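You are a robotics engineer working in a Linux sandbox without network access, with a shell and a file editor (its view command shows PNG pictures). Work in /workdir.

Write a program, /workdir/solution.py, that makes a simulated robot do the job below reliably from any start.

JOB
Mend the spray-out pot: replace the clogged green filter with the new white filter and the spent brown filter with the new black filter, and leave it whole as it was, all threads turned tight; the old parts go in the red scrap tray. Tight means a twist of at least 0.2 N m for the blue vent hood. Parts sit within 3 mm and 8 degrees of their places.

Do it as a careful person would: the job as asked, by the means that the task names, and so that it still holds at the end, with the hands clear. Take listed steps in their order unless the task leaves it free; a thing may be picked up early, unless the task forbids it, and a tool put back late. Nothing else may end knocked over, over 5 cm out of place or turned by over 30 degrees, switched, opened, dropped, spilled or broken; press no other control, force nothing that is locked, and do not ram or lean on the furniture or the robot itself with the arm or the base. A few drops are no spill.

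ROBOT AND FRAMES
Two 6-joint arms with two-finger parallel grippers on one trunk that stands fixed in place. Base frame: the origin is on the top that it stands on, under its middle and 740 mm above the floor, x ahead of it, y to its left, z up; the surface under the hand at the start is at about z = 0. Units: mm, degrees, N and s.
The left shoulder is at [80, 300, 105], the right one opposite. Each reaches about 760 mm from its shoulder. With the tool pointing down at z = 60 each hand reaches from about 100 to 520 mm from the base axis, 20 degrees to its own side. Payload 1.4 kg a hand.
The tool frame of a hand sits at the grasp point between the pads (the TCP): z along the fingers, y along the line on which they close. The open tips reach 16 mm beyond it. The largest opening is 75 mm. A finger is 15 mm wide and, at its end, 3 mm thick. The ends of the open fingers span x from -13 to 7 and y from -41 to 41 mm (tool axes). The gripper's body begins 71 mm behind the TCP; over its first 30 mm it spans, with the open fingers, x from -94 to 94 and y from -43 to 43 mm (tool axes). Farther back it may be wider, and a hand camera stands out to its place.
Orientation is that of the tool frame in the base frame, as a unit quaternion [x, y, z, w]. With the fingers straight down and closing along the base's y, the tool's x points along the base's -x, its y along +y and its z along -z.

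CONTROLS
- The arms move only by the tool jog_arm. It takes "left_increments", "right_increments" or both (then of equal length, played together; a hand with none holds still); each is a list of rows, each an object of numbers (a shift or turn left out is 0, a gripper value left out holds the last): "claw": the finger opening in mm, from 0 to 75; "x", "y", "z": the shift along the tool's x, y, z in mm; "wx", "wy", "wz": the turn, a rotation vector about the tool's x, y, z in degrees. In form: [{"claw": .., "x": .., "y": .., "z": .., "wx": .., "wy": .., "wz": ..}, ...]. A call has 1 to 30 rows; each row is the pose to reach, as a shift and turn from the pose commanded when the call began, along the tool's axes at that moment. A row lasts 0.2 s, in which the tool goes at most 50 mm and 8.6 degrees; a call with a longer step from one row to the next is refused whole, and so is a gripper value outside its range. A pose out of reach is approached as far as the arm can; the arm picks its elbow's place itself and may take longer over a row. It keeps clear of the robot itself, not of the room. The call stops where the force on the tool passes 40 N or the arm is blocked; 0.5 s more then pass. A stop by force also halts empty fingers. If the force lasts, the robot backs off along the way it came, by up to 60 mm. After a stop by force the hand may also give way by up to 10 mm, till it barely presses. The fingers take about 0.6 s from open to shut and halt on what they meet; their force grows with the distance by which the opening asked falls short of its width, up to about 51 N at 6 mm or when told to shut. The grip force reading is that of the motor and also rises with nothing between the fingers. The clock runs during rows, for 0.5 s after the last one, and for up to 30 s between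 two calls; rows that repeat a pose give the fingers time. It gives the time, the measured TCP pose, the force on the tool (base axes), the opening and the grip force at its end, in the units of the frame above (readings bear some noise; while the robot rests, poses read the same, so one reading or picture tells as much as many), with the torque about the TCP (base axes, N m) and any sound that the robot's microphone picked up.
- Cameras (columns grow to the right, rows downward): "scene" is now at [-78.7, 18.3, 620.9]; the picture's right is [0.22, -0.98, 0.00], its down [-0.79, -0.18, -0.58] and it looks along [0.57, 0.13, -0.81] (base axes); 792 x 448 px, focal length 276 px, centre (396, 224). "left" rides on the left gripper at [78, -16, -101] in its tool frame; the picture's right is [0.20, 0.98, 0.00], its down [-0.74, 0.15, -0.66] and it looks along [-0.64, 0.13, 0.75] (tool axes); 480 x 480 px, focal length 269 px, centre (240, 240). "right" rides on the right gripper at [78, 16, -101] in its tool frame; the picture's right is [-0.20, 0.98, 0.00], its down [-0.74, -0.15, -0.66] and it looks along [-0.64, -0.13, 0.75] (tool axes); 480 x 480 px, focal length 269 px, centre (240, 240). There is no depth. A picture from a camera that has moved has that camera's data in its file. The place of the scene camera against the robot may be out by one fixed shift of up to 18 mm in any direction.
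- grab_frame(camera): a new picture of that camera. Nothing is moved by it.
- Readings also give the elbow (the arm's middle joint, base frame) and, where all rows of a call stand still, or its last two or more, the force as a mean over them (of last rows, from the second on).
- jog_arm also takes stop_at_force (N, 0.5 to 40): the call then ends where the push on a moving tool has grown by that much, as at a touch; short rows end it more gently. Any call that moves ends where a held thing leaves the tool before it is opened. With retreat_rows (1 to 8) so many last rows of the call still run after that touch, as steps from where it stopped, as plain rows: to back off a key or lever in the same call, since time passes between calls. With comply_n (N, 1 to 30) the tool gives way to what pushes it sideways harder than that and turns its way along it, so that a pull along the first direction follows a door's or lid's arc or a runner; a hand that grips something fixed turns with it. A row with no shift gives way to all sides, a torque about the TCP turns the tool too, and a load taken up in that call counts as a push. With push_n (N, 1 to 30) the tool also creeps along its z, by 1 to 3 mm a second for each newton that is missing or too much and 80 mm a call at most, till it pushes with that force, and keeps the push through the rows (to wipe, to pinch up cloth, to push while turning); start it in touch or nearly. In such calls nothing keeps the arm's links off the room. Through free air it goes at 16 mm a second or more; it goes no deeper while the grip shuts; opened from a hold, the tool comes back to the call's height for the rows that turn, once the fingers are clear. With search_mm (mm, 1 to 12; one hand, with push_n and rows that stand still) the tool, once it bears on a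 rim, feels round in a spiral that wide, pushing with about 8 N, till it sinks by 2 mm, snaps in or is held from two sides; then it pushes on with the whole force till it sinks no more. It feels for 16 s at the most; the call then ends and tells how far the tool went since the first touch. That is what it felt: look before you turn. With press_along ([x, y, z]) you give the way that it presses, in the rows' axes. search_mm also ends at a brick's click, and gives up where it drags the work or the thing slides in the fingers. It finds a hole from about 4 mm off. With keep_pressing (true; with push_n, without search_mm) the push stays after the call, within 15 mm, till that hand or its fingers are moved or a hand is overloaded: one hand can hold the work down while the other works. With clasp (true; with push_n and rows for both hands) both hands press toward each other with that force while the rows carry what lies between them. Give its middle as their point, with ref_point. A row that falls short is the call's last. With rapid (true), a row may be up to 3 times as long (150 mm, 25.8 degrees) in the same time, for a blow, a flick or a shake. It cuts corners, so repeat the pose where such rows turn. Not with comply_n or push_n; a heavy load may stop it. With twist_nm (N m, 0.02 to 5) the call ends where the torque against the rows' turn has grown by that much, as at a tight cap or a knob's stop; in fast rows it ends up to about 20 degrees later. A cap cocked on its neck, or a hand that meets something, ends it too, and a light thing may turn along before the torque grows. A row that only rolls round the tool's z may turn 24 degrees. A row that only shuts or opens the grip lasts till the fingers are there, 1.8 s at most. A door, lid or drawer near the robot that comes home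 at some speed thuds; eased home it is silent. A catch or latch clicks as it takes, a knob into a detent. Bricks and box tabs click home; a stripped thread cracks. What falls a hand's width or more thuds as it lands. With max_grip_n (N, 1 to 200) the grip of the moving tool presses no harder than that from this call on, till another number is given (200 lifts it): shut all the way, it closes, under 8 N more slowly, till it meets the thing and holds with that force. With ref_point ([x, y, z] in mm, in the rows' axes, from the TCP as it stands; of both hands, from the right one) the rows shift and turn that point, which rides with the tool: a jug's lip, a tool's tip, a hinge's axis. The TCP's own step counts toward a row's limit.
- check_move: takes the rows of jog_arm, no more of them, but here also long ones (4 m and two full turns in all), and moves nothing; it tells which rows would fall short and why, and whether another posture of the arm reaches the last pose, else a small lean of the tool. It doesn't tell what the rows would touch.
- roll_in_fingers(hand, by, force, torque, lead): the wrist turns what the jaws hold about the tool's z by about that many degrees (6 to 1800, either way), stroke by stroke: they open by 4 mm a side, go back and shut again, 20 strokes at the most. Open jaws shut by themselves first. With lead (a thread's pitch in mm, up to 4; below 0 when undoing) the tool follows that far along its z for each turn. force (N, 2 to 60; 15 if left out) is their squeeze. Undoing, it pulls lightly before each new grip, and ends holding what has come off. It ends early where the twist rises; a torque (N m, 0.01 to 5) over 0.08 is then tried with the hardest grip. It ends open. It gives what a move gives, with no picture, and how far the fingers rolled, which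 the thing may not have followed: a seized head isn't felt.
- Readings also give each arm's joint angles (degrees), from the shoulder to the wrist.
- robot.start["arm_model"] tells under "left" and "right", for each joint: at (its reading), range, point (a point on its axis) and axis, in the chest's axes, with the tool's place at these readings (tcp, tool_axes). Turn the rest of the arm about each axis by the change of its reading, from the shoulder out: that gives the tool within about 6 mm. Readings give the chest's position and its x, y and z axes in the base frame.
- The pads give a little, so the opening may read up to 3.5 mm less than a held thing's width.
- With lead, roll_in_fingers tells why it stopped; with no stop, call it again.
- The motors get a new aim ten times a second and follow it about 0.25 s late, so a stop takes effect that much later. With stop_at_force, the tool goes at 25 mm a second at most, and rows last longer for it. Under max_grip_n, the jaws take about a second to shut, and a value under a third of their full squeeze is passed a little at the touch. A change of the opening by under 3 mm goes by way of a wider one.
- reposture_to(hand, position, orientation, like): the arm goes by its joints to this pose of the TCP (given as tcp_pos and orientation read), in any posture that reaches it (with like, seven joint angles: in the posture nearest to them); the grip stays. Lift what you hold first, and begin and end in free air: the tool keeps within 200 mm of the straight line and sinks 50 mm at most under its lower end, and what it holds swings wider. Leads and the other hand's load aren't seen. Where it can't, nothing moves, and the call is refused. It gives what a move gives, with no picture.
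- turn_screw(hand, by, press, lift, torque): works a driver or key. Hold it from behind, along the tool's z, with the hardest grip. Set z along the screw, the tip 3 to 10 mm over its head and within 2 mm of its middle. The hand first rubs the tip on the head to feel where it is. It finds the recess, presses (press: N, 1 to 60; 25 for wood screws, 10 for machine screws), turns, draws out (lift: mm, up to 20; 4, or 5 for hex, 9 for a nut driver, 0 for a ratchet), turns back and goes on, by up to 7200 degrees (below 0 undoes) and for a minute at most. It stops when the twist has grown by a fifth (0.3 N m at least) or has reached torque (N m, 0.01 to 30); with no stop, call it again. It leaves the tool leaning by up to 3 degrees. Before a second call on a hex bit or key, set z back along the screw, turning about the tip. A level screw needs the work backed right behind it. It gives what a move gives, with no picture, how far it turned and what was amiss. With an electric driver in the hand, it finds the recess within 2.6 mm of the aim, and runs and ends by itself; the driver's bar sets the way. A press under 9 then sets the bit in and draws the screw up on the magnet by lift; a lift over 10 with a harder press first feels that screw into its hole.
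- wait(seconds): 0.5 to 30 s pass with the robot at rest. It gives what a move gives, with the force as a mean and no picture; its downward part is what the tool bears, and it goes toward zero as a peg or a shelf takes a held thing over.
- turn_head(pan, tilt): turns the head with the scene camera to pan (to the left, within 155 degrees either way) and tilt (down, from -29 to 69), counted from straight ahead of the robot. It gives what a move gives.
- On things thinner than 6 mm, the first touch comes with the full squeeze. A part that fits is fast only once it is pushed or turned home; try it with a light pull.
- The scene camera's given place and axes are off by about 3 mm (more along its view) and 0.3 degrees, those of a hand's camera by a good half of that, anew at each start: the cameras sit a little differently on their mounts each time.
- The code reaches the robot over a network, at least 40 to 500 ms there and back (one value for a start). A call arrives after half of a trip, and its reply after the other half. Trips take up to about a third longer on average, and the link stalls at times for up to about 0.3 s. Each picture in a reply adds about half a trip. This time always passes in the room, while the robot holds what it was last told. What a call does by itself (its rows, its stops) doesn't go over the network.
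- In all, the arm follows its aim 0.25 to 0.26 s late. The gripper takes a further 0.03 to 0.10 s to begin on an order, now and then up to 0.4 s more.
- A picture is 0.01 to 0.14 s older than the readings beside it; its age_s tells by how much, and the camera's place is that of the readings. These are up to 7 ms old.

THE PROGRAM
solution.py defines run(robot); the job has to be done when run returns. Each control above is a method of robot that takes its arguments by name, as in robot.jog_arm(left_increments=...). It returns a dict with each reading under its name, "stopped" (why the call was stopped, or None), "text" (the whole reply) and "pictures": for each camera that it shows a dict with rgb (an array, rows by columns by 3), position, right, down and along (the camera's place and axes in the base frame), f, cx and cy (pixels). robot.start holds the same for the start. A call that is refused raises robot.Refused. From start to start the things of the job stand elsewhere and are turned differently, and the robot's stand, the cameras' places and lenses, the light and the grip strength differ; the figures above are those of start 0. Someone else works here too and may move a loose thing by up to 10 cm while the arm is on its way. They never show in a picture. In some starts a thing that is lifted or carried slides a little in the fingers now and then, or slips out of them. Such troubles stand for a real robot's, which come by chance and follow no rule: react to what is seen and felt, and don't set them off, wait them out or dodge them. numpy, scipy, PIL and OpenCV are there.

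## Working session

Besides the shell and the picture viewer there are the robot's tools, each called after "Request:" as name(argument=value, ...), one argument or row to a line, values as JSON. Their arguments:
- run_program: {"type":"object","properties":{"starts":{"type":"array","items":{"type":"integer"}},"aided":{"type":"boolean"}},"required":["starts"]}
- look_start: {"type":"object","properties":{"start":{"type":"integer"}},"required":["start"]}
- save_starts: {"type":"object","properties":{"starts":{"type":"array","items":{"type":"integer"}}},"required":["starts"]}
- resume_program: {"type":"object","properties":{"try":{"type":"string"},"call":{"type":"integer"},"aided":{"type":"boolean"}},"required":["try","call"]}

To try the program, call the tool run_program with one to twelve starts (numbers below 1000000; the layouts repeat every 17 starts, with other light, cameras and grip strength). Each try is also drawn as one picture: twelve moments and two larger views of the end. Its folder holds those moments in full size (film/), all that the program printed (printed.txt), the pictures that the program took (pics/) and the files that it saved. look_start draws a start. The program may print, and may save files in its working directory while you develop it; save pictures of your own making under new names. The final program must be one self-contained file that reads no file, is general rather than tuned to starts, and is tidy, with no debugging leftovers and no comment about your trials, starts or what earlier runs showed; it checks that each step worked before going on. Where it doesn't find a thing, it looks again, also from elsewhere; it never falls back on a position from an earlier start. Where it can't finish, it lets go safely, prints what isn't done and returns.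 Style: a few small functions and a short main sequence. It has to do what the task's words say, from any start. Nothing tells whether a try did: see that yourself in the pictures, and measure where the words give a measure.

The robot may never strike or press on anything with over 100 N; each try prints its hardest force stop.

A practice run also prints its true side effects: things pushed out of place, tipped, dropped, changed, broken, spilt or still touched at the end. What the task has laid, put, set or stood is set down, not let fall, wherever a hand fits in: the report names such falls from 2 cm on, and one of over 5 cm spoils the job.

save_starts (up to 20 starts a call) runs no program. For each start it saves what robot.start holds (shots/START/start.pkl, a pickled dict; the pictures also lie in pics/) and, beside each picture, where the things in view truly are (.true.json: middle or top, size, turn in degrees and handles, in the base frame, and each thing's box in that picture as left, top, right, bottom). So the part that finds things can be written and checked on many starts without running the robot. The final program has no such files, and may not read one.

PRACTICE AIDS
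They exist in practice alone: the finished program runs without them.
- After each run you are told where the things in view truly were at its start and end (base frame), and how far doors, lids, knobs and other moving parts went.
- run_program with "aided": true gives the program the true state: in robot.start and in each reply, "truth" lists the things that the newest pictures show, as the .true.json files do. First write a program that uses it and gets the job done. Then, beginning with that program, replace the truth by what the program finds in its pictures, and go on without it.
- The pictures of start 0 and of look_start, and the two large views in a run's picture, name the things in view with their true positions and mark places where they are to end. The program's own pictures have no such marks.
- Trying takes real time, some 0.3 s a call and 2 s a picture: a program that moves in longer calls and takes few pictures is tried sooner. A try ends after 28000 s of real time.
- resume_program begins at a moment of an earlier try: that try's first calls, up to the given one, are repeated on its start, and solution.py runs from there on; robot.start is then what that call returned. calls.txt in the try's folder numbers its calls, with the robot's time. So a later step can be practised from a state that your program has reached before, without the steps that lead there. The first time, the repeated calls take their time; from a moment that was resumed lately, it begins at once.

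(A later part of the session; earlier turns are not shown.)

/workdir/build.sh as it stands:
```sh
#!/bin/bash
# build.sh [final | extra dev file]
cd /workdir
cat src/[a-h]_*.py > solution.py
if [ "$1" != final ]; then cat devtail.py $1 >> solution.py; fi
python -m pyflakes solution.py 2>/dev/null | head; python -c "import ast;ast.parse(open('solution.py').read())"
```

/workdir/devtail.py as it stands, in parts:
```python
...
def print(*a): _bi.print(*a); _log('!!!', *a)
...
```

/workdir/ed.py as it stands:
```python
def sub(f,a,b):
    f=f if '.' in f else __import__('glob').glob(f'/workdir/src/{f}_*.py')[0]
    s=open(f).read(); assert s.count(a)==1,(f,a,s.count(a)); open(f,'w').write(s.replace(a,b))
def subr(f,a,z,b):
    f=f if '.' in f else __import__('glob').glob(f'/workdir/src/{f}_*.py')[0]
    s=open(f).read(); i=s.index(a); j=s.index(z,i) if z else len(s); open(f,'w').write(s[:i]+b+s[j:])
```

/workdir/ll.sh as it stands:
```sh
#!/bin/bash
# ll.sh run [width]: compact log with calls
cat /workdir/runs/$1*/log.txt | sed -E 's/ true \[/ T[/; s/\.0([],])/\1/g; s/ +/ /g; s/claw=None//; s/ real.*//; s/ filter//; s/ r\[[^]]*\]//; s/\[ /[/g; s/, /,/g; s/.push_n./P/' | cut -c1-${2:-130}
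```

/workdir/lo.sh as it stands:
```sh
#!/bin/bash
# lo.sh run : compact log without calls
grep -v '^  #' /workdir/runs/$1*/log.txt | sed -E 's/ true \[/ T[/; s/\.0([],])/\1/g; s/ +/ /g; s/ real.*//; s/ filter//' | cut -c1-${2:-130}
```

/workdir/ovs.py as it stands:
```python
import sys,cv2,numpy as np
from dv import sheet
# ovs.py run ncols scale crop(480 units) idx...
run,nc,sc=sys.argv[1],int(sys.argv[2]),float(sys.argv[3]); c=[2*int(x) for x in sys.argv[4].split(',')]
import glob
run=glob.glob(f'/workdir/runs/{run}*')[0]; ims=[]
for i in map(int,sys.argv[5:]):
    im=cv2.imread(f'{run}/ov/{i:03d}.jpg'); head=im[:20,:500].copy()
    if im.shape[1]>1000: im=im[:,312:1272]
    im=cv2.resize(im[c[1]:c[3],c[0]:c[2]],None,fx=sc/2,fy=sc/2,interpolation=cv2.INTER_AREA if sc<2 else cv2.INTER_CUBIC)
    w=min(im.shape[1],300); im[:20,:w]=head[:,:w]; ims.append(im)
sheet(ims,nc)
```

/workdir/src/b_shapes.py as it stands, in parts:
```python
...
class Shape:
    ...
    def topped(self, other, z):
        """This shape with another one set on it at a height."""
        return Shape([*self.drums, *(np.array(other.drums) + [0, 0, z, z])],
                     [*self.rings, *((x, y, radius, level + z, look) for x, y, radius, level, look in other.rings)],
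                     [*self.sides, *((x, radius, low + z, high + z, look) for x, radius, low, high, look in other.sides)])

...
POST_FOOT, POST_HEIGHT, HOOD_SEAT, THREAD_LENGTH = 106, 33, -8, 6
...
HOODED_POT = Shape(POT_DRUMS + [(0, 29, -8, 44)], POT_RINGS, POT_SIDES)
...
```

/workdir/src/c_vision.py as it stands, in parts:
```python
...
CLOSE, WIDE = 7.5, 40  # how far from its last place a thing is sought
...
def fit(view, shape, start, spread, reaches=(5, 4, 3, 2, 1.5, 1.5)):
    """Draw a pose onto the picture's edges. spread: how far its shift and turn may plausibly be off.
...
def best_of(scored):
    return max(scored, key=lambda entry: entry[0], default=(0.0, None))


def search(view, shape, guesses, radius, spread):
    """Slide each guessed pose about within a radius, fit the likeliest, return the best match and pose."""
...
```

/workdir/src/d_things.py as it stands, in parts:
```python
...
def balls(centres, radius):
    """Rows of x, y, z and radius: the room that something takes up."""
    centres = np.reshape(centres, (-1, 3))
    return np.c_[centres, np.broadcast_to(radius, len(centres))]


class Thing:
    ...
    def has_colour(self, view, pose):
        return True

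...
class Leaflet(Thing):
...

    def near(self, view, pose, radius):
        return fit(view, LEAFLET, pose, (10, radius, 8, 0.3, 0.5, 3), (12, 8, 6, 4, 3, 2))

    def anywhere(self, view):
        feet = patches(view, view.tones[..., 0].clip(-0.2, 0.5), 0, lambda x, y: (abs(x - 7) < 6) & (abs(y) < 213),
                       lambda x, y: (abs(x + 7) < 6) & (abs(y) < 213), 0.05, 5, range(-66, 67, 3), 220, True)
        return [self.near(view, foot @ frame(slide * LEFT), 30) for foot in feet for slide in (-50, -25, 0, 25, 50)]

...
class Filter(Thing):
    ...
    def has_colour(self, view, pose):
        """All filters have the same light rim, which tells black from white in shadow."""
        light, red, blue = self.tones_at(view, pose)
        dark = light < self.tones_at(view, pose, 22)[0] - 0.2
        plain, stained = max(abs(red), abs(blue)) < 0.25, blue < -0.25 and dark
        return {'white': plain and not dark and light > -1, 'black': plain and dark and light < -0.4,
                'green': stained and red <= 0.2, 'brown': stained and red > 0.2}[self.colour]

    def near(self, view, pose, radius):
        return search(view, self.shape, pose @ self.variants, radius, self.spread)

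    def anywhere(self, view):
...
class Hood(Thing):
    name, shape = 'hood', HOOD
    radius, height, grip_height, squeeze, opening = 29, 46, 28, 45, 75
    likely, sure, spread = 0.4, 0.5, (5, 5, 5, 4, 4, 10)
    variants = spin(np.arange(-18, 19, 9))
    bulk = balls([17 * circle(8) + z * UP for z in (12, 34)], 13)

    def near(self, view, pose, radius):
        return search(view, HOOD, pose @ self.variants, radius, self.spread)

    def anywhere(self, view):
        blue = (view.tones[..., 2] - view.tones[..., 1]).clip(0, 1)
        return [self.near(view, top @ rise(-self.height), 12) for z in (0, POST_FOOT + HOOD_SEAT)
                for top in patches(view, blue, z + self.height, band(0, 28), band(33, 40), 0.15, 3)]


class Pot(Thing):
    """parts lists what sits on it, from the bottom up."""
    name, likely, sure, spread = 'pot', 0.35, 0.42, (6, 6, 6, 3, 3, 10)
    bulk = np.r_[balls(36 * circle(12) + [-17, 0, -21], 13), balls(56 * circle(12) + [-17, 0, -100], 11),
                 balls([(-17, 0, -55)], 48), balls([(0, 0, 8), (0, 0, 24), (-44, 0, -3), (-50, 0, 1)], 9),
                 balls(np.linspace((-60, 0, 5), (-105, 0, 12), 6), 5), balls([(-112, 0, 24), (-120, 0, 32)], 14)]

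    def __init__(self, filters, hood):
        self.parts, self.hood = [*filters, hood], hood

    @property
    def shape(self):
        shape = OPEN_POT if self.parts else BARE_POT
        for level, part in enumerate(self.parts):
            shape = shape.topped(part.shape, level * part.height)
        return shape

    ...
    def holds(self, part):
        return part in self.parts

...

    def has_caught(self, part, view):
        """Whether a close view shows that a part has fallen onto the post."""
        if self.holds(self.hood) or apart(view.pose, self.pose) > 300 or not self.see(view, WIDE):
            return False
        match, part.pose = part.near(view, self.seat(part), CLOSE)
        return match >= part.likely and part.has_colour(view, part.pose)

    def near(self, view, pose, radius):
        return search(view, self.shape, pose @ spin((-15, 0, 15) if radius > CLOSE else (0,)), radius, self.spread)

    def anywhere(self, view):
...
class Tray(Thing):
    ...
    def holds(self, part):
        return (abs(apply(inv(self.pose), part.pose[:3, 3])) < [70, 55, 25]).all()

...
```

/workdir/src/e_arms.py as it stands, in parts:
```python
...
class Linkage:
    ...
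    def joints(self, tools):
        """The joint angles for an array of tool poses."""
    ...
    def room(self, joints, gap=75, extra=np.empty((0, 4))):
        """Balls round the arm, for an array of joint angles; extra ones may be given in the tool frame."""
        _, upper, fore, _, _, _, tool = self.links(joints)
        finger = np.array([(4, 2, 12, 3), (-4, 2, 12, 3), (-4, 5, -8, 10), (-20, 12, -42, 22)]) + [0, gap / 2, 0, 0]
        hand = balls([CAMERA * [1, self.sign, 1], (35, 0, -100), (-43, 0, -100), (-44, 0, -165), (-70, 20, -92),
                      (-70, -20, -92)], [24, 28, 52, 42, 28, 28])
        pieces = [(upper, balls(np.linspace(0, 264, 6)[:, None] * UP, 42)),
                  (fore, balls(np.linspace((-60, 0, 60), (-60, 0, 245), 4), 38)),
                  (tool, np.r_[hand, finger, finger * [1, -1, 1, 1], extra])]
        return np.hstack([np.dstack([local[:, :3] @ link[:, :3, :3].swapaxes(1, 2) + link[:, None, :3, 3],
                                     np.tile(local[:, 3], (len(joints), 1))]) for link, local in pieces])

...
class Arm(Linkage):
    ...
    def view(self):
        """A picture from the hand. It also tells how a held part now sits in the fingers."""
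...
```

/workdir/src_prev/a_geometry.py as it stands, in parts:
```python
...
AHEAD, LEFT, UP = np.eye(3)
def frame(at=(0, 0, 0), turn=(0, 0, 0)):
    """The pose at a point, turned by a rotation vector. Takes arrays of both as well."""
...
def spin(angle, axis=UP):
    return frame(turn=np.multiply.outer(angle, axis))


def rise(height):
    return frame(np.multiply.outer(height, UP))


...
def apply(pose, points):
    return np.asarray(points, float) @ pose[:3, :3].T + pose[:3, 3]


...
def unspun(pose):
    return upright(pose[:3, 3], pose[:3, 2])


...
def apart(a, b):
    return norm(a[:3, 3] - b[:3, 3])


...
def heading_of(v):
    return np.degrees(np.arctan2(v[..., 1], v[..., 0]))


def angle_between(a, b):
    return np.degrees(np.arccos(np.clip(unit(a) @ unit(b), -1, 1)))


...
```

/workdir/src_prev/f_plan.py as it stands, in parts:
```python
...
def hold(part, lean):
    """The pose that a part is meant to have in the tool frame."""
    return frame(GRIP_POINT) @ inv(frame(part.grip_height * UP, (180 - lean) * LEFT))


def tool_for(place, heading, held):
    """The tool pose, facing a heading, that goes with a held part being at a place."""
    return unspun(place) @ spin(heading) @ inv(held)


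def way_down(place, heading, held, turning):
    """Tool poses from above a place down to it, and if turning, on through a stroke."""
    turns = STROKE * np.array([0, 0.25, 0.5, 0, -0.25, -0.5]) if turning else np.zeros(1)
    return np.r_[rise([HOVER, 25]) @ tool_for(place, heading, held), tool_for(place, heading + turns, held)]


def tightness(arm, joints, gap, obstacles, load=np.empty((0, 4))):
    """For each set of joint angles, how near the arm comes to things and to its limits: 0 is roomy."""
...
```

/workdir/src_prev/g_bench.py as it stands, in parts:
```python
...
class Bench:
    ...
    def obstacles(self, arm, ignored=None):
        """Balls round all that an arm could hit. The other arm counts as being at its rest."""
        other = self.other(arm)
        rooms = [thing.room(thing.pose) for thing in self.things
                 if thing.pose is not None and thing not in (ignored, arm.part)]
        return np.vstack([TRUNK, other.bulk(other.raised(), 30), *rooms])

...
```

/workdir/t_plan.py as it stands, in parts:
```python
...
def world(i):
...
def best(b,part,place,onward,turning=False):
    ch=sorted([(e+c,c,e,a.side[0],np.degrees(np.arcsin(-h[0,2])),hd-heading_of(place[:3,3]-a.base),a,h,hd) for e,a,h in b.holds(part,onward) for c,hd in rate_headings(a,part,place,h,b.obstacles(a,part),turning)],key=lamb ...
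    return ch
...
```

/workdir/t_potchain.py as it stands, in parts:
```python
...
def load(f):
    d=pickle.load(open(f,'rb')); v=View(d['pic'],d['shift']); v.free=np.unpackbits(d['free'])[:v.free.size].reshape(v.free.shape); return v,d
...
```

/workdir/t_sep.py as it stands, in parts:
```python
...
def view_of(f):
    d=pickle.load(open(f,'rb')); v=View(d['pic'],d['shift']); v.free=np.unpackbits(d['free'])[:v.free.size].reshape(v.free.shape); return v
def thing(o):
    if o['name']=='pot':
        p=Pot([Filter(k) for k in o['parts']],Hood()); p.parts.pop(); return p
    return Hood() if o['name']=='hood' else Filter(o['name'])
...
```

View /workdir/pics/z.png

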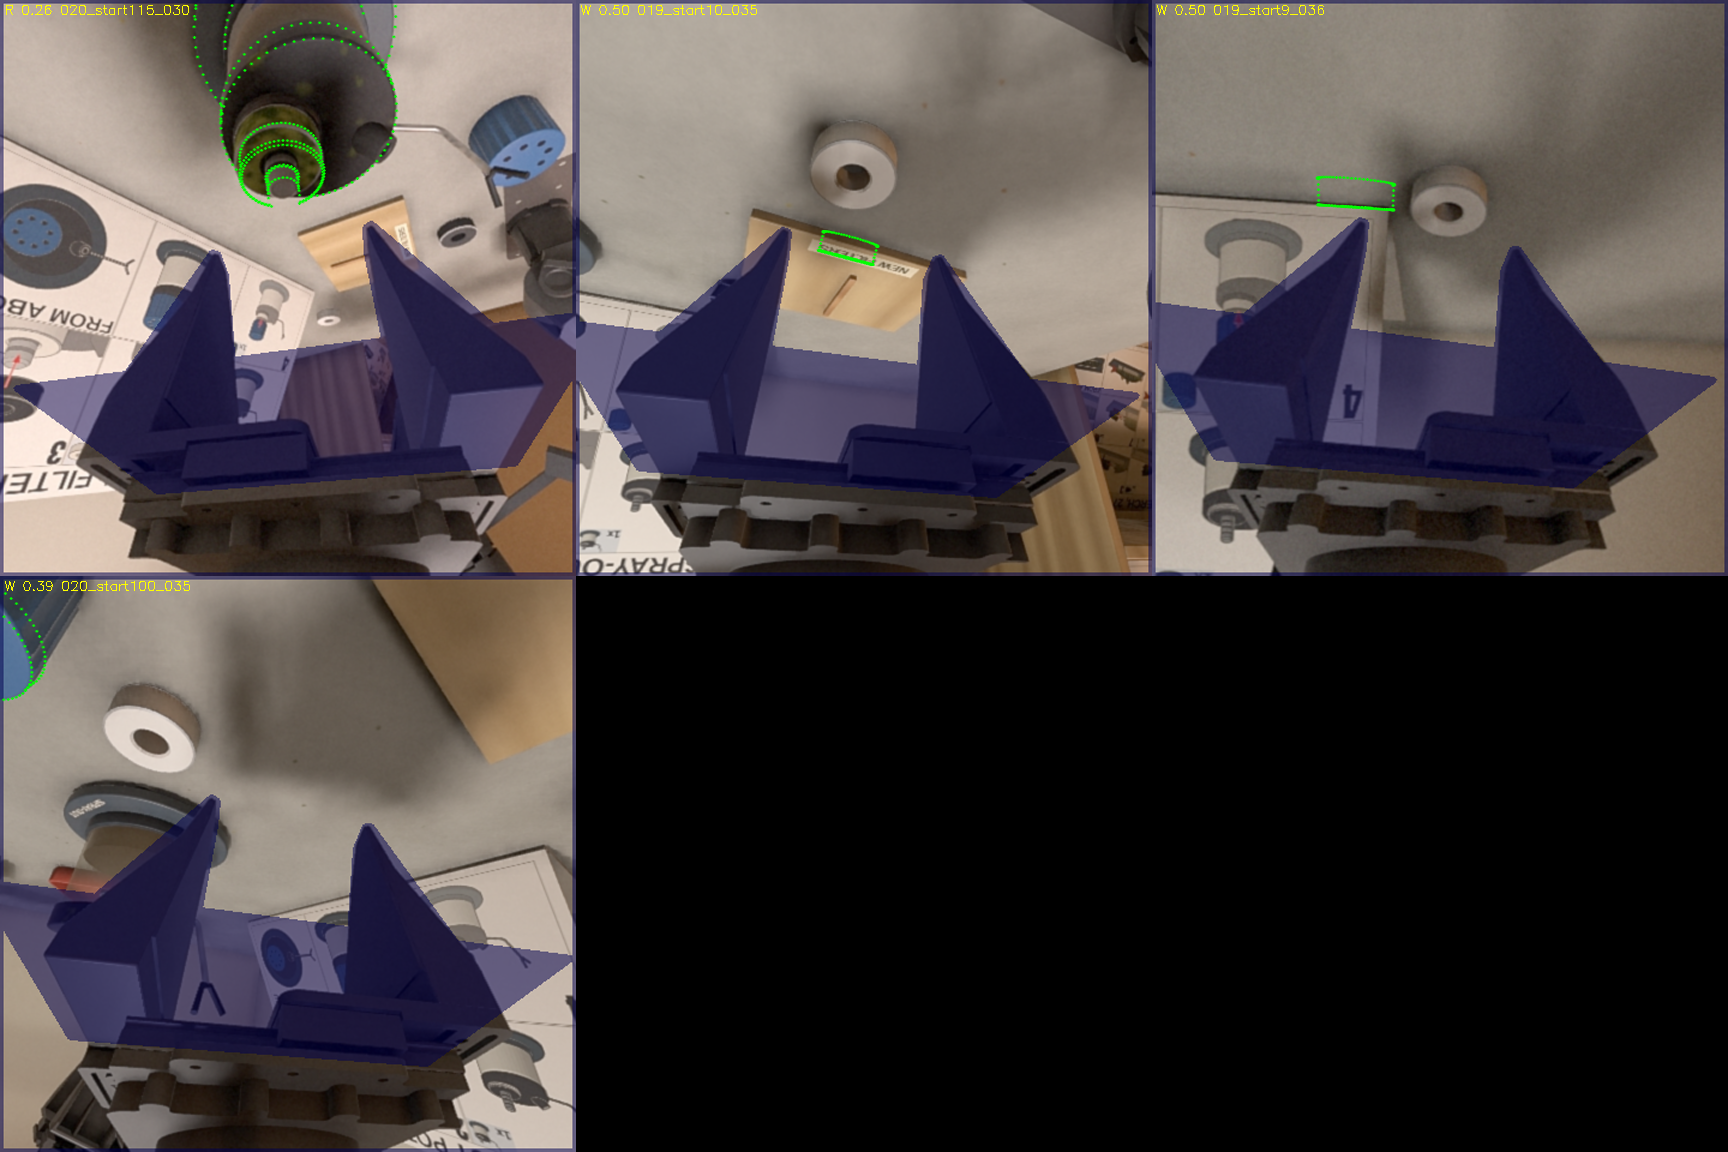

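```bash
cd /workdir && export OMP_NUM_THREADS=1 OPENBLAS_NUM_THREADS=1 && python - <<'E'
from ed import *
sub('d','''        plain, stained = max(abs(red), abs(blue)) < 0.25, blue < -0.25 and dark
        return {''','''        plain, stained = max(abs(red), abs(blue)) < 0.25, blue < -0.25 and dark
        from_above = angle_between(view.pose[:3, 3] - apply(pose, 16 * UP), pose[:3, 2]) < 70
        return from_above and {''')
sub('d','''light < -0.4,
                'green\'''','''light < -0.4,
                               'green\'''')
sub('d',"'pot', 0.35, 0.42","'pot', 0.3, 0.38")
sub('d',"0.4, 0.5, (5, 5, 5, 4, 4, 10)","0.4, 0.46, (5, 5, 5, 4, 4, 10)")
E
cat > t_head.py <<'E'
from t_sep import *
import re
def yaw(o): return pickle.load(open(o['f'],'rb'))['truth']['spray-out pot']['yaw']
def hooded(o):
    cv2.setNumThreads(1); d=pickle.load(open(o['f'],'rb')); v=view_of(o['f']); h=d['items'][-2]
    centred=unspun(h)@rise(-HOOD_SEAT-THREAD_LENGTH/2)
    m,p=best_of(fit(v,HOODED_POT,s,(0.3,0.3,3,1,1,10)) for s in centred@spin(np.arange(0,360,20)))
    return m,(heading_of(p[:,0])-yaw(o)+180)%360-180
def anyw(o):
    cv2.setNumThreads(1); v=view_of(o['f']); t=thing(o); t0=time.time()
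    if o['hand']: v.depths=(-20,0,20)
    m,p=best_of(t.anywhere(v))
    return (0,0,0,0) if p is None else (m,(heading_of(p[:,0])-yaw(o)+180)%360-180,apart(p,o['pose']),time.time()-t0)
if __name__=='__main__':
    A=[o for o in S if o['name']=='pot' and 'hood' in o['parts'] and o['tag']=='' and 'start104' not in o['f']]
    with Pool() as P: R=np.array(P.map(hooded,A))
    bad=abs(R[:,1])>15
    print(len(A),'bad headings: scores',(100*np.sort(R[bad,0])).round(),'good: low scores',(100*np.sort(R[~bad,0])[:12]).round(),'std',R[~bad,1].std())
    A=[o for o in S if o['name']=='pot' and 'hood' not in o['parts'] and o['tag']=='' and (o['wide'] or not o['hand']) and not ('2018' in o['f'] and int(o['f'][-7:-4])>49)]
    A=sorted(A,key=lambda o:o['m'])[:24]
    with Pool() as P: R=np.array(P.map(anyw,A))
    for o,r in zip(A,R):
        if r[0]<.42 or abs(r[1])>12 or r[2]>8: print(o['f'],o['hand'],o['parts'],round(r[0],2),r[1:])
    print(R[:,3].mean())
E
time python t_head.py
```

```text
231 bad headings: scores [ 1.  1.  2.  2.  2.  3.  3.  3.  4.  4.  4.  5.  5.  5.  5.  6.  7.  7.  7.  7.  8.  8.  8.  9.  9.  9.  9.  9. 10. 10. 10. 11. 12. 12. 20.] good: low scores [ 1.  1.  2.  6.  6.  8.  9. 12. 20. 28. 29. 33.] std 3.76128647922751
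24.816239843765896
real	5m56.704s
user	9m54.079s
sys	1m29.780s
```

```bash
cd /workdir && ./ll.sh 020_start100 175 | awk '/== bring \[.white/{f=1} f' | head -48; python ovs.py 020_start100 3 1 0,0,480,480 35 36 37 38 39 40
```

```text
== bring ['white','pot'] #140
== pick_up ['white'] #140
 #141 t320 r n5  p[269.2 -300.8 210.1] e[-0.9 -0.8 0.1] F[-1.4,0.5,-2.8] T[-0.03,0,-0.05] g55.1 
 #143 t324 l n11 claw=64 p[218. 112.5 81.8] e[-1.8 2.7 -0.4] F[-2,1.2,-1.7] T[0.01,-0.03,0.04] g64.1 
 approach left lean 28 heading -65 rel -15 to [221.9 105.6 1. ]
 v35 #144 white m=0.66 [163.7 54.2 6.5] t[-2.5 -2.5] h0 T[166,64,8] yaw 68.0 tilt 0 tones [50. -1. 5.] rim 26
 #146 t328 l n3 claw=64 p[162.7 55.9 87.4] e[1.1 -2. -0.6] F[-0.7,2.8,-2.6] T[-0.05,-0.01,-0.01] g64.1 
 approach left lean 20 heading -67 rel 0 to [163.7 54.2 6.5]
 v36 #147 white m=0.64 [162.9 48.1 6.8] t[-0.9 -0.4] h-0 T[166,64,8] yaw 68.0 tilt 0 tones [-65. 10. -8.] rim -81
 #149 t331 l n4  p[187.3 58.5 71.2] e[25.8 6.9 24.7] F[-0.5,0.8,4.7] T[-0.24,-0.39,0.12] g64.1 stopped in row 4 (left hand): the force on the tool passed its limit at 40 N (th
 TEXT stops so far: 1,the hardest at 40 N
 STOP stopped in row 4 (left hand): the force on the tool passed its limit at 40 N (the readings are from after the stop); the commanded pose is now the measured one stopped i
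!!! the white is not where it was
== free_hands [] #149
 #150 t333 l n2 claw=75 p[182.4 59. 70.1] e[-4.9 0.5 -1.1] F[0.8,-1.5,2] T[-0.04,-0.12,0.01] g75.1 
 TEXT stops so far: 1,the hardest at 40 N
 #151 t334 l n3  p[180.9 59.8 87. ] e[-1.5 0.8 -1.5] F[-0.1,0.3,-1.4] T[0,0,-0.02] g75.1 
 TEXT stops so far: 1,the hardest at 40 N
== bring ['white','pot'] #151
== pick_up ['white'] #151
 #153 t337 l n2 claw=64 p[160.1 53.1 89.3] e[-1.2 1. 1.1] F[0.9,-2.3,0.5] T[0.01,-0.02,0.04] g64.1 
 TEXT stops so far: 1,the hardest at 40 N
 approach left lean 24 heading -68 rel 0 to [162.9 48.1 6.8]
 v37 #154 white m=0.60 [163.5 48.2 7.5] t[-0.7 -0.5] h-0 T[166,64,8] yaw 68.0 tilt 0 tones [-65. 10. -7.] rim -83
 #156 t340 l n4  p[161.5 53.2 46.7] e[-0.2 0.9 -0.2] F[-0.4,-0.1,1.9] T[0.07,0.04,0.02] g64.1 
 TEXT stops so far: 1,the hardest at 40 N
 v38 #157 white m=0.58 [162.1 50. 7.6] t[-0.9 -2.3] h0 T[166,64,8] yaw 68.0 tilt 0 tones [-76. 9. -6.] rim -99
 #158 t342 l n2  p[159.5 53.7 26.6] e[-0.3 -0.3 -0.4] F[-0.6,3.1,0.1] T[0,-0.01,0.05] g64.1 
 TEXT stops so far: 1,the hardest at 40 N
 v39 #159 white m=0.54 [161.9 48.9 6.7] t[-4.3 -0.3] h-0 T[166,64,8] yaw 68.0 tilt 0 tones [-81. 8. -4.] rim -137
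 #160 t346 l n2 claw=0 {'max_grip_n': 15} p[160. 52.7 26.1] e[0.5 -1. -0.5] F[0.2,0.5,0.5] T[0.02,0.02,0] g44.4 
 TEXT stops so far: 1,the hardest at 40 N
 held white at [-0. 0. -0.] lean 24.0 side -0.0
 #161 t348 l n8  p[160.1 51.4 89.4] e[0.1 -1.3 0.5] F[1.6,0.2,-2.2] T[-0.05,-0.03,-0.01] g44.4 
 TEXT stops so far: 1,the hardest at 40 N
== put_down ['pot'] #161
 #163 t351 l n8  p[206.4 -75.6 187.8] e[0.8 0.3 -0.3] F[-1.8,4.9,-4.1] T[-0.04,0,-0.03] g44.4 
 TEXT stops so far: 1,the hardest at 40 N
 approach left lean 24 heading -69 rel 0 to [207. -79.4 106.6]
 v40 #164 held white m=0.68 [206.6 -77.1 170. ] t[-2.3 0.7] h-69 T[210,-66,170] yaw 67.0 tilt 2 tones [-88. 10. -8.] rim -78
 held white at [1.8 -0.2 -2.7] lean 22.4 side 1.7
 v40 #164 pot m=0.56 [190.1 -74.5 110.7] t[-0.9 -0.5] h-126 T[211,-29,71] yaw -123.0 tilt 0
 slack left [0. 0.4 0.4 0.3 0.1 -0. ] pot [188.6 -72. 106. ] t[-0. -0.] h-126
== put_on_post ['white'] #165
 #166 t355 l n2  p[189. -70.9 178.1] e[0.9 0.3 1.2] F[2.6,-5.8,2.8] T[0.02,0.04,-0.02] g44.4 
 TEXT stops so far: 1,the hardest at 40 N
 v41 #167 held white m=0.66 [188.8 -71.8 159.4] t[-0. 0.8] h-69 T[195,-62,164] yaw 68.0 tilt 3 tones [-73. 6. -2.] rim -87
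 held white at [2. -0.8 -1.8] lean 22.1 side 2.4
```

View /workdir/pics/z.png

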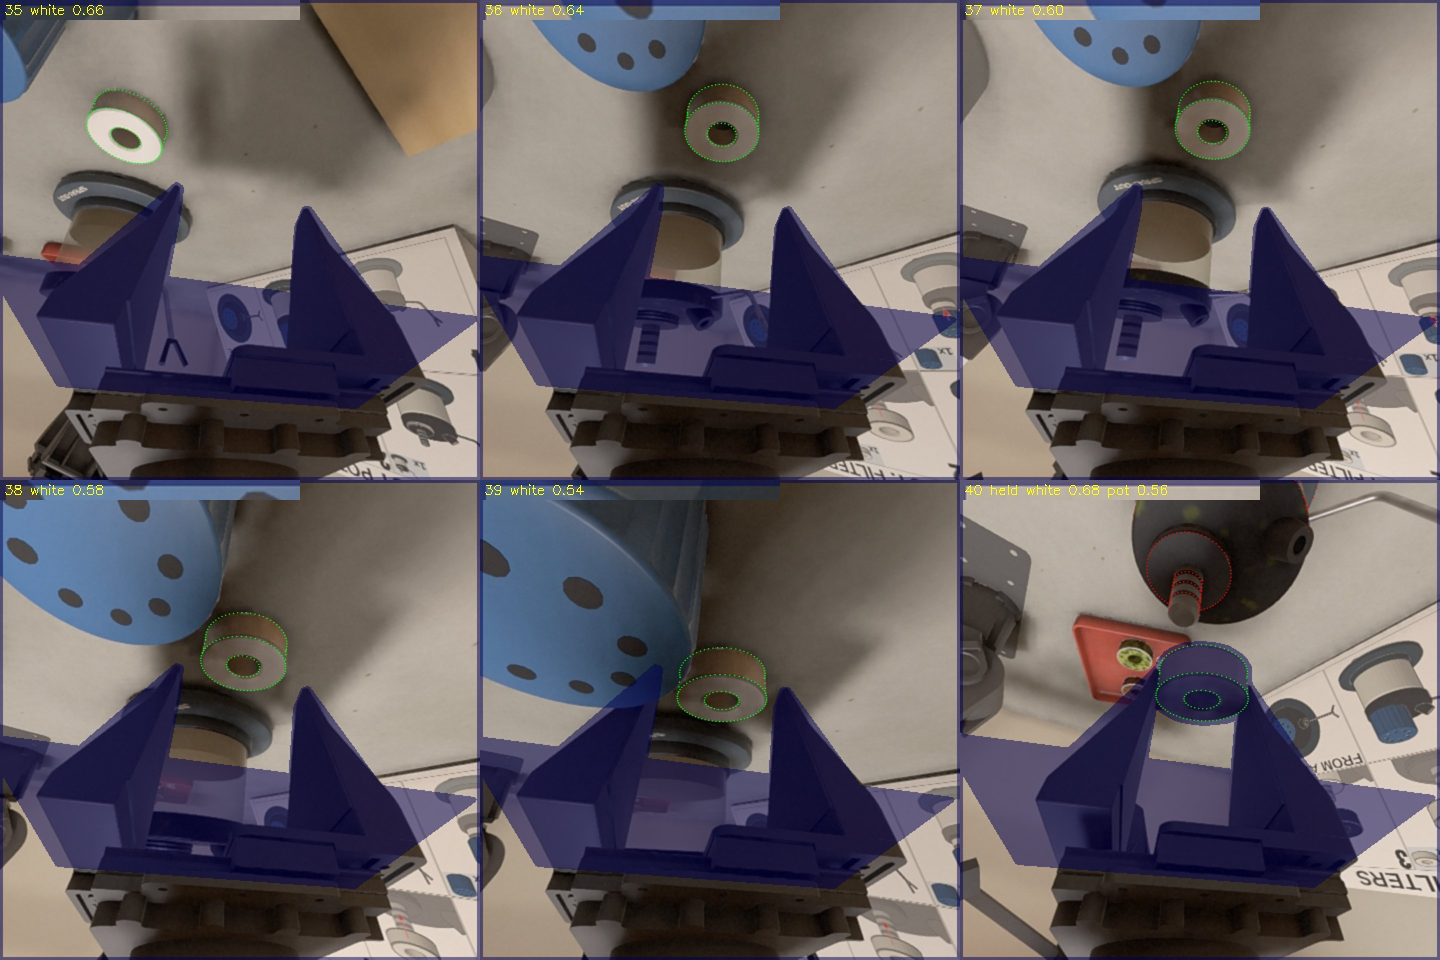

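```bash
cd /workdir && export OMP_NUM_THREADS=1 OPENBLAS_NUM_THREADS=1 && ./lo.sh 020_start100 150 | awk '/== bring \[.white/{exit} 1' | grep -E "pot m|slack|hood m|leaflet|black m|tray m|free spot|approach" | sed -n '1,5p;26,70p' | cut -c1-120; cat t_plan.py | head -50
```

```text
 v2 #1 leaflet m=0.87 [440.5 -51. 0.8] t[-0. 0.] h0 
 v2 #1 hood m=0.83 [203.4 -79. 100.4] t[-0.6 -0.4] h4 T[200, -74, 121] yaw -109.0 tilt 0
 v2 #1 pot m=0.68 [203.4 -78.8 108.2] t[ 0.3 -0.1] h-109 T[212, -39, 71] yaw -109.0 tilt 0
 v2 #1 scrap tray m=-1.00 [ 245. -290. 0.] t[0. 0.] h-64 T[243, -289, 11] yaw -65.0 tilt 0
 v2 #1 black m=0.60 [381.4 211.6 6. ] t[-1. 1.6] h-0 T[382, 216, 8] yaw -149.0 tilt 0 tones [-83. 0. 6.] rim -16
 v14 #48 hood m=0.68 [204.8 -78. 101.6] t[0.4 0.2] h-4 T[200, -74, 124] yaw -114.0 tilt 0
 v15 #55 hood m=0.68 [205.1 -78.6 102.5] t[0.5 0.2] h-5 T[200, -74, 125] yaw -25.0 tilt 0
 v16 #62 hood m=0.70 [204.4 -77.9 103. ] t[0.4 0.2] h-6 T[200, -74, 126] yaw 63.0 tilt 0
 v17 #69 hood m=0.66 [204.6 -78. 103.7] t[0.5 0.3] h-8 T[200, -74, 127] yaw 152.0 tilt 0
 v18 #76 hood m=0.70 [204.8 -78.2 104.5] t[0.4 0.3] h-10 T[200, -74, 127] yaw -119.0 tilt 0
 v19 #83 hood m=0.69 [205.2 -77.9 104.6] t[0.5 0.2] h-10 T[200, -74, 127] yaw -30.0 tilt 0
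 v20 #86 hood m=0.77 [204.5 -79.6 104.7] t[-0.2 0.4] h-10 T[200, -74, 127] yaw 15.0 tilt 0
 v20 #86 pot m=0.51 [204.5 -79.5 107.5] t[0. 0.6] h-110 T[212, -39, 71] yaw -108.0 tilt 0
 v21 #88 held hood m=0.69 [203.9 -78.4 131.2] t[0.1 0.2] h35 T[200, -74, 154] yaw 15.0 tilt 1
 v21 #88 pot m=0.61 [204.1 -78. 105.2] t[0.4 0.8] h-111 T[212, -39, 71] yaw -108.0 tilt 0
== put_down ['free spot'] #90
 approach right lean 20 heading 99 rel 15 to [100. 100. 0.]
 v23 #93 held hood m=0.62 [98.3 99.7 66.8] t[ 0.4 -0.1] h122 T[95, 103, 86] yaw 57.0 tilt 1
 v24 #100 hood m=0.60 [ 98.1 101.9 3.8] t[0.6 0.5] h76 T[95, 104, 23] yaw 56.0 tilt 0
 approach right lean 20 heading 57 rel 0 to [204.3 -78.1 121.2]
 v25 #103 pot m=0.51 [205. -78.7 104.6] t[0.4 0.8] h-111 T[212, -39, 71] yaw -108.0 tilt 0
 slack right [ 0. 0.2 0.3 -0.4 3.1 -1.1] pot [206.5 -79.7 105.3] t[0.2 0.4] h-110
 v26 #106 pot m=0.60 [206.4 -79.7 106.4] t[0.4 0.3] h-110 T[212, -39, 71] yaw -108.0 tilt 0
 v27 #108 pot m=0.59 [205. -78.8 106.2] t[0.4 0.3] h-111 T[212, -39, 71] yaw -108.0 tilt 0
 approach right lean 20 heading -21 rel -15 to [ 260.8 -322.4 4. ]
 v28 #113 scrap tray m=-1.00 [ 247.5 -300. 0. ] t[0. 0.] h-68 T[243, -289, 11] yaw -65.0 tilt 0
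 v29 #120 scrap tray m=-1.00 [ 247.5 -300. 0. ] t[0. 0.] h-68 T[243, -289, 11] yaw -65.0 tilt 0
 approach right lean 20 heading 57 rel 0 to [205. -78.8 106.2]
 v30 #123 pot m=0.54 [207.1 -79.2 104.9] t[0.2 0.7] h-111 T[212, -39, 71] yaw -108.0 tilt 0
 slack right [ 0. 0.2 0.2 -0.4 3.3 -1.3] pot [208.1 -79.4 105.3] t[0.1 0.5] h-110
 v31 #126 pot m=0.54 [207.8 -79.2 105.8] t[0.2 0.3] h-110 T[212, -39, 71] yaw -108.0 tilt 0
 v32 #128 pot m=0.50 [207. -79.4 106.6] t[0.4 0. ] h-110 T[212, -39, 71] yaw -108.0 tilt 0
 approach right lean 20 heading -19 rel -30 to [ 234. -266.6 4. ]
 v33 #133 scrap tray m=-1.00 [ 242.5 -297.5 0. ] t[0. 0.] h-68 T[243, -289, 11] yaw -65.0 tilt 0
 v34 #140 scrap tray m=-1.00 [ 245. -297.5 0. ] t[0. 0.] h-68 T[243, -289, 11] yaw -65.0 tilt 0
from dv import *
load('a-h',globals())
class R: pass
def world(i):
    s,T=start(i); r=R(); r.start=s; b=Bench(r)
    def tp(n,dz,yaw=0): t=T[n]; return frame(np.array(t['centre'])+dz*UP,(t['yaw']+yaw)*UP)
    b.hood.pose=tp('blue vent hood',-23)
    b.pot.pose=frame(b.hood.pose[:3,3]+8*UP,T['spray-out pot']['yaw']*UP)
    b.leaflet.pose=tp('spray-out pot leaflet',-133,90)@frame((-96,0,0))
    b.tray.pose=tp('red scrap tray',-11)
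    for n in ('white','black'): getattr(b,n).pose=tp(n+' filter',-8) if n+' filter' in T else frame((243,460,0))
    return b,s
def best(b,part,place,onward,turning=False):
    ch=sorted([(e+c,c,e,a.side[0],np.degrees(np.arcsin(-h[0,2])),hd-heading_of(place[:3,3]-a.base),a,h,hd) for e,a,h in b.holds(part,onward) for c,hd in rate_headings(a,part,place,h,b.obstacles(a,part),turning)],key=lambda x:x[0])
    return ch
if __name__=='__main__':
  for i in range(17):
    b,s=world(i); o=f'{i:2d}'; t=time.time()
    def show(n,ch): return f' | {n} '+('%.1f+%.1f %s %.0f %.0f'%ch[0][1:6] if ch else 'NONE')
    ch=best(b,b.hood,b.hood.pose,None,True); o+=show('hood',ch)
    a,h,hd=ch[0][6:]; a.part,a.held=b.hood,h; a.pose=way_down(b.hood.pose,hd,h,False)[0]; b.other(a).pose=b.other(a).raised()
    b.head_view=lambda: View(s['pictures']['scene'])
    sp=b.free_spot(a); o+=f' spot {sp.pose[:2,3]}'; b.hood.pose=sp.pose; a.part=None; b.pot.parts=[]
    o+=show('green',best(b,b.green,b.pot.pose,b.tray.pose@frame((36,0,4))))
    o+=show('white',best(b,b.white,b.white.pose,b.pot.pose))
    o+=show('black',best(b,b.black,b.black.pose,b.pot.pose@rise(16)))
    print(o,'%.0fs'%(time.time()-t))
```

```bash
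cd /workdir && export OMP_NUM_THREADS=1 OPENBLAS_NUM_THREADS=1 && cat > t_tmp.py <<'E'
from t_plan import *
b,s=world(15)
b.pot.parts=[]; b.hood.pose=frame((98,102,3.8)); b.black.pose=frame((381,211,0))
for tag,pot,w in (('planner',frame((207,-79.4,106.6),-110*UP),frame((162.9,48.1,6.8))),('true',frame((200,-74,106),-108*UP),frame((166,64,0)))):
    b.pot.pose,b.white.pose=pot,w
    ch=best(b,b.white,w,pot)
    print(tag,[('%.1f+%.1f %s %.0f %.0f'%c[1:6]) for c in ch[:7]])
    a=b.arms[0]; held=hold(b.white,20); down=way_down(w,-67,held,False)
    tools=rise([62,50,40,30,20,0])@tool_for(w,-67,held)
    print(tightness(a,a.joints(tools),64,b.obstacles(a,b.white)))
    room=a.room(a.joints(tools),64)[:,10:16]; ob=b.pot.room(pot)
    print((cdist(room.reshape(-1,4)[:,:3],ob[:,:3])-ob[:,3]-room.reshape(-1,4)[:,3:]).min(1).reshape(6,-1))
E
python t_tmp.py; ls runs/020_start100 | head; ls /workdir/*/ -d; ls runs/020_start100/film 2>/dev/null
```

```text
planner ['0.2+0.5 l 24 0', '0.2+0.5 l 24 45', '0.3+0.5 l 24 -15', '0.2+0.6 l 28 -15', '0.2+0.6 l 28 0', '0.4+0.4 l 20 0', '0.3+0.6 l 28 45']
[0.  0.  0.  0.  0.1 0.3]
[[142.6  99.3  37.   98.6  39.5  69.6]
 [142.   97.1  30.7  89.5  31.1  63.6]
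 [142.1  96.   26.3  82.2  24.9  59. ]
 [142.8  95.7  22.8  75.3  19.7  54.8]
 [144.   96.   20.3  68.8  15.8  50.7]
 [147.9  98.9  17.6  57.4  10.2  36.2]]
true ['0.6+0.6 l 28 0', '0.5+0.8 l 32 0', '0.8+0.4 l 24 45', '0.7+0.6 l 28 45', '1.1+0.2 r 28 -75', '0.8+0.6 l 28 60', '0.8+0.6 l 28 15']
[0.1 0.1 0.5 1.  1.4 1.7]
[[137.4  92.8  23.8  87.9  25.6  53.2]
 [137.1  91.1  17.4  78.6  16.5  46.9]
 [137.6  90.4  13.   71.2   9.7  42.6]
 [138.6  90.5   9.7  64.2   4.2  38.8]
 [140.2  91.3   7.6  57.6   0.3  35.6]
 [144.9  95.2   7.2  46.2  -2.6  33. ]]
calls.txt
film
film.png
log.txt
ov
pics
printed.txt
solution.py
/workdir/__pycache__/
/workdir/pics/
/workdir/runs/
/workdir/shots/
/workdir/src/
/workdir/src_old/
/workdir/src_prev/
/workdir/start0/
00_0s.png
01_26s.png
02_60s.png
03_83s.png
04_106s.png
05_139s.png
06_202s.png
07_248s.png
08_313s.png
09_389s.png
10_542s.png
11_642s.png
```

```bash
cd /workdir && export OMP_NUM_THREADS=1 OPENBLAS_NUM_THREADS=1 && python t_plan.py > o1.txt & 
cd /workdir && export OMP_NUM_THREADS=1 OPENBLAS_NUM_THREADS=1 && sleep 8 && python - <<'E'
from ed import *
sub('e','''(-44, 0, -165), (-70, 20, -92),
                      (-70, -20, -92)], [24, 28, 52, 42, 28, 28])''','''(-44, 0, -165), (-76, 25, -89),
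                      (-76, -25, -89)], [24, 28, 52, 42, 30, 30])''')
sub('d','(-105, 0, 12), 6), 5), balls([(-112, 0, 24), (-120, 0, 32)], 14)]','(-105, 0, 12), 6), 11), balls([(-112, 0, 24), (-120, 0, 32)], 20)]')
subr('d','    def has_caught','    def near(self, view, pose, radius):\n        return search(view, self.shape, pose @ spin','''    def has_caught(self, part, view):
        """Whether a close view shows that a filter has fallen onto the post."""
        if part is self.hood or self.holds(self.hood) or apart(view.pose, self.pose) > 300:
            return False
        level = part.height * len(self.parts)
        match, pose = search(view, self.shape.topped(part.shape, level), [self.pose], WIDE, self.spread)
        part.pose = pose @ rise(level)
        return match > max(self.sure, self.near(view, self.pose, WIDE)[0]) and part.has_colour(view, part.pose)

''')
E
python t_plan.py > o2.txt; wait; paste -d'\n' o1.txt o2.txt; python t_tmp.py | grep -E "^(planner|true)"
cat > t_tmp2.py <<'E'
from t_sep import *
def one(o):
    cv2.setNumThreads(1); v=view_of(o['f']); v.depths=(-20,0,20); t=thing(o); t.pose=frame((5,-6,4))@o['pose']; r=[]
    nxt={():('white','green'),('green',):('brown',),('white',):('black',)}.get(tuple(o['parts']),())
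    for n in nxt: r.append((n,False,bool(t.has_caught(Filter(n),v))))
    if t.parts:
        p=t.parts.pop(); r.append((p.colour,True,bool(t.has_caught(p,v))))
    return r
A=[o for o in S if o['name']=='pot' and 'hood' not in o['parts'] and o['tag']=='' and o['hand'] and o['wide'] and not ('2018' in o['f'] and int(o['f'][-7:-4])>49)]
A=[A[i] for i in np.random.default_rng(0).choice(len(A),24,replace=False)]
with Pool() as P: R=P.map(one,A)
import collections; print(collections.Counter(sum(R,[])))
E
time python t_tmp2.py
```

```text
 0 | hood 0.2+0.0 r 20 0 spot [140. -80.] | green 0.2+0.1 r 20 0 | white 0.1+0.4 l 20 0 | black 0.1+0.4 l 20 0 2s
 0 | hood 0.2+0.0 r 20 0 spot [140. -80.] | green 0.2+0.1 r 20 0 | white 0.1+0.4 l 20 0 | black 0.1+0.4 l 20 0 3s
 1 | hood 0.4+0.0 r 20 0 spot [140. -80.] | green 0.5+0.1 r 20 15 | white 0.2+0.5 l 20 0 | black 0.2+0.5 l 20 0 2s
 1 | hood 0.4+0.0 r 20 0 spot [140. -80.] | green 0.5+0.1 r 20 15 | white 0.2+0.5 l 20 0 | black 0.2+0.5 l 20 0 3s
 2 | hood 0.0+0.0 l 20 0 spot [300.  40.] | green 0.0+0.5 l 20 15 | white 0.2+0.0 l 20 0 | black 0.0+0.1 l 20 15 2s
 2 | hood 0.0+0.0 l 20 0 spot [300.  40.] | green 0.0+0.5 l 20 15 | white 0.2+0.0 l 20 0 | black 0.0+0.1 l 20 15 2s
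 3 | hood 0.1+0.0 r 20 0 spot [120. 100.] | green 0.1+0.3 r 20 0 | white 0.1+0.3 l 20 0 | black 0.2+0.3 l 20 0 2s
 3 | hood 0.1+0.0 r 20 0 spot [120. 100.] | green 0.1+0.3 r 20 0 | white 0.1+0.3 l 20 0 | black 0.2+0.3 l 20 0 2s
 4 | hood 0.3+0.0 r 20 0 spot [ 100. -100.] | green 0.3+0.2 r 20 0 | white 0.3+0.3 r 20 -30 | black 0.1+0.7 l 24 15 3s
 4 | hood 0.3+0.0 r 20 0 spot [100. 100.] | green 0.3+0.2 r 20 0 | white 0.2+0.4 r 24 -15 | black 0.1+0.7 l 24 15 3s
 5 | hood 0.3+0.0 r 20 0 spot [ 220. -120.] | green 0.3+0.1 r 20 0 | white 0.2+0.3 r 20 0 | black 0.2+1.3 l 32 0 3s
 5 | hood 0.3+0.0 r 20 0 spot [ 220. -120.] | green 0.3+0.1 r 20 0 | white 0.2+0.3 r 20 0 | black 0.2+1.3 l 32 0 4s
 6 | hood 0.0+0.0 r 20 0 spot [ 80. 120.] | green 0.0+0.1 r 20 0 | white 0.6+0.0 r 20 -30 | black 0.6+0.0 r 20 30 2s
 6 | hood 0.0+0.0 r 20 0 spot [ 80. 120.] | green 0.0+0.1 r 20 0 | white 0.6+0.0 r 20 -30 | black 0.6+0.0 r 20 30 2s
 7 | hood 0.2+0.0 r 20 0 spot [120. -80.] | green 0.2+0.1 r 20 0 | white 0.0+0.3 l 20 0 | black 0.2+0.3 l 20 0 3s
 7 | hood 0.2+0.0 r 20 0 spot [120. -80.] | green 0.2+0.1 r 20 0 | white 0.0+0.3 l 20 0 | black 0.2+0.3 l 20 0 2s
 8 | hood 0.2+0.0 r 20 0 spot [120. -80.] | green 0.2+0.2 r 20 0 | white 0.4+0.4 l 20 0 | black 0.1+0.4 l 20 30 3s
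 8 | hood 0.2+0.0 r 20 0 spot [120. -80.] | green 0.2+0.2 r 20 0 | white 0.4+0.4 l 20 0 | black 0.1+0.4 l 20 30 3s
 9 | hood 0.2+0.0 r 20 0 spot [ 100. -120.] | green 0.2+0.1 r 20 0 | white 0.2+0.2 l 20 0 | black 0.1+0.2 l 20 45 2s
 9 | hood 0.2+0.0 r 20 0 spot [ 100. -120.] | green 0.2+0.1 r 20 0 | white 0.2+0.2 l 20 0 | black 0.1+0.2 l 20 45 3s
10 | hood 0.3+0.0 r 20 0 spot [140. -80.] | green 0.3+0.1 r 20 0 | white 0.1+0.5 l 20 45 | black 0.4+0.9 l 32 -30 2s
10 | hood 0.3+0.0 r 20 0 spot [140. -80.] | green 0.3+0.1 r 20 0 | white 0.1+0.5 l 20 45 | black 0.7+0.9 l 32 -75 3s
11 | hood 0.1+0.0 r 20 0 spot [ 80. 120.] | green 0.1+0.1 r 20 0 | white 0.2+0.3 l 20 0 | black 0.5+0.3 l 16 60 2s
11 | hood 0.1+0.0 r 20 0 spot [ 80. 120.] | green 0.1+0.1 r 20 0 | white 0.2+0.3 l 20 0 | black 0.5+0.3 l 16 60 2s
12 | hood 0.1+0.0 r 20 0 spot [340.  20.] | green 0.1+0.2 r 20 15 | white 0.1+0.6 l 20 0 | black 0.5+0.1 r 20 0 3s
12 | hood 0.1+0.0 r 20 0 spot [340.  20.] | green 0.1+0.2 r 20 15 | white 0.1+0.6 l 20 0 | black 0.5+0.1 r 20 0 2s
13 | hood 0.1+0.0 r 20 0 spot [ 100. -120.] | green 0.2+0.2 r 20 15 | white 0.4+0.4 l 20 30 | black 0.3+4.5 l -16 45 3s
13 | hood 0.1+0.0 r 20 0 spot [ 100. -120.] | green 0.2+0.2 r 20 15 | white 0.4+0.4 l 20 30 | black 0.3+4.5 l -16 45 2s
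14 | hood 0.4+0.0 l 20 0 spot [140.  80.] | green 0.5+0.2 r 20 15 | white 0.3+0.4 l 20 0 | black 0.1+0.4 l 20 0 3s
14 | hood 0.4+0.0 l 20 0 spot [140.  60.] | green 0.5+0.2 r 20 15 | white 0.3+0.4 l 20 0 | black 0.1+0.4 l 20 0 3s
15 | hood 0.1+0.0 r 20 0 spot [100. 100.] | green 0.1+0.0 r 20 0 | white 0.1+0.6 l 28 -15 | black 0.2+0.4 l 20 0 2s
15 | hood 0.1+0.0 r 20 0 spot [100. 100.] | green 0.1+0.0 r 20 0 | white 0.3+0.8 l 32 -15 | black 0.2+0.4 l 20 0 2s
16 | hood 0.1+0.0 r 20 0 spot [100. -80.] | green 0.1+0.3 r 20 0 | white 0.4+0.1 r 20 0 | black 1.9+0.7 r 36 15 2s
16 | hood 0.1+0.0 r 20 0 spot [100. -80.] | green 0.1+0.3 r 20 0 | white 0.4+0.1 r 20 0 | black 2.6+0.7 r 36 15 2s
planner ['0.4+0.6 l 28 45', '0.9+0.2 r 28 -75', '0.4+0.8 l 32 45', '0.7+0.6 l 28 -15', '0.8+0.5 l 24 -15', '0.6+0.8 l 32 -15', '0.9+0.4 l 20 -15']
true ['1.3+0.8 l 32 45', '1.5+0.6 l 28 45', '1.6+0.5 r 32 -75', '1.8+0.4 l 20 -90', '1.5+0.8 l 32 0', '1.8+0.5 l 16 -90', '1.5+0.8 l 32 60']
Counter({('brown', False, False): 7, ('brown', True, True): 6, ('green', True, False): 5, ('white', False, False): 4, ('green', False, False): 4, ('black', True, True): 3, ('black', False, False): 3, ('white', True, True): 3, ('green', True, True): 2, ('black', True, False): 1})
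real	1m35.356s
user	1m56.271s
sys	1m6.034s
```

```bash
cd /workdir && export OMP_NUM_THREADS=1 OPENBLAS_NUM_THREADS=1 && python - <<'E'
from ed import *
sub('d','''        part.pose = pose @ rise(level)
        return match > max(self.sure, self.near(view, self.pose, WIDE)[0]) and part.has_colour(view, part.pose)
''','''        own_match, part.pose = fit(view, part.shape, pose @ rise(level), (1, 1, 1, 2, 2, 1))
        return match >= self.sure and own_match >= part.likely and part.has_colour(view, part.pose)
''')
E
time python t_tmp2.py; ./build.sh
```

```text
Counter({('brown', False, False): 7, ('green', True, True): 7, ('brown', True, True): 6, ('white', False, False): 4, ('green', False, False): 4, ('black', True, True): 3, ('black', False, False): 3, ('white', True, True): 3, ('black', True, False): 1})
real	0m21.631s
user	0m28.953s
sys	0m12.503s
```

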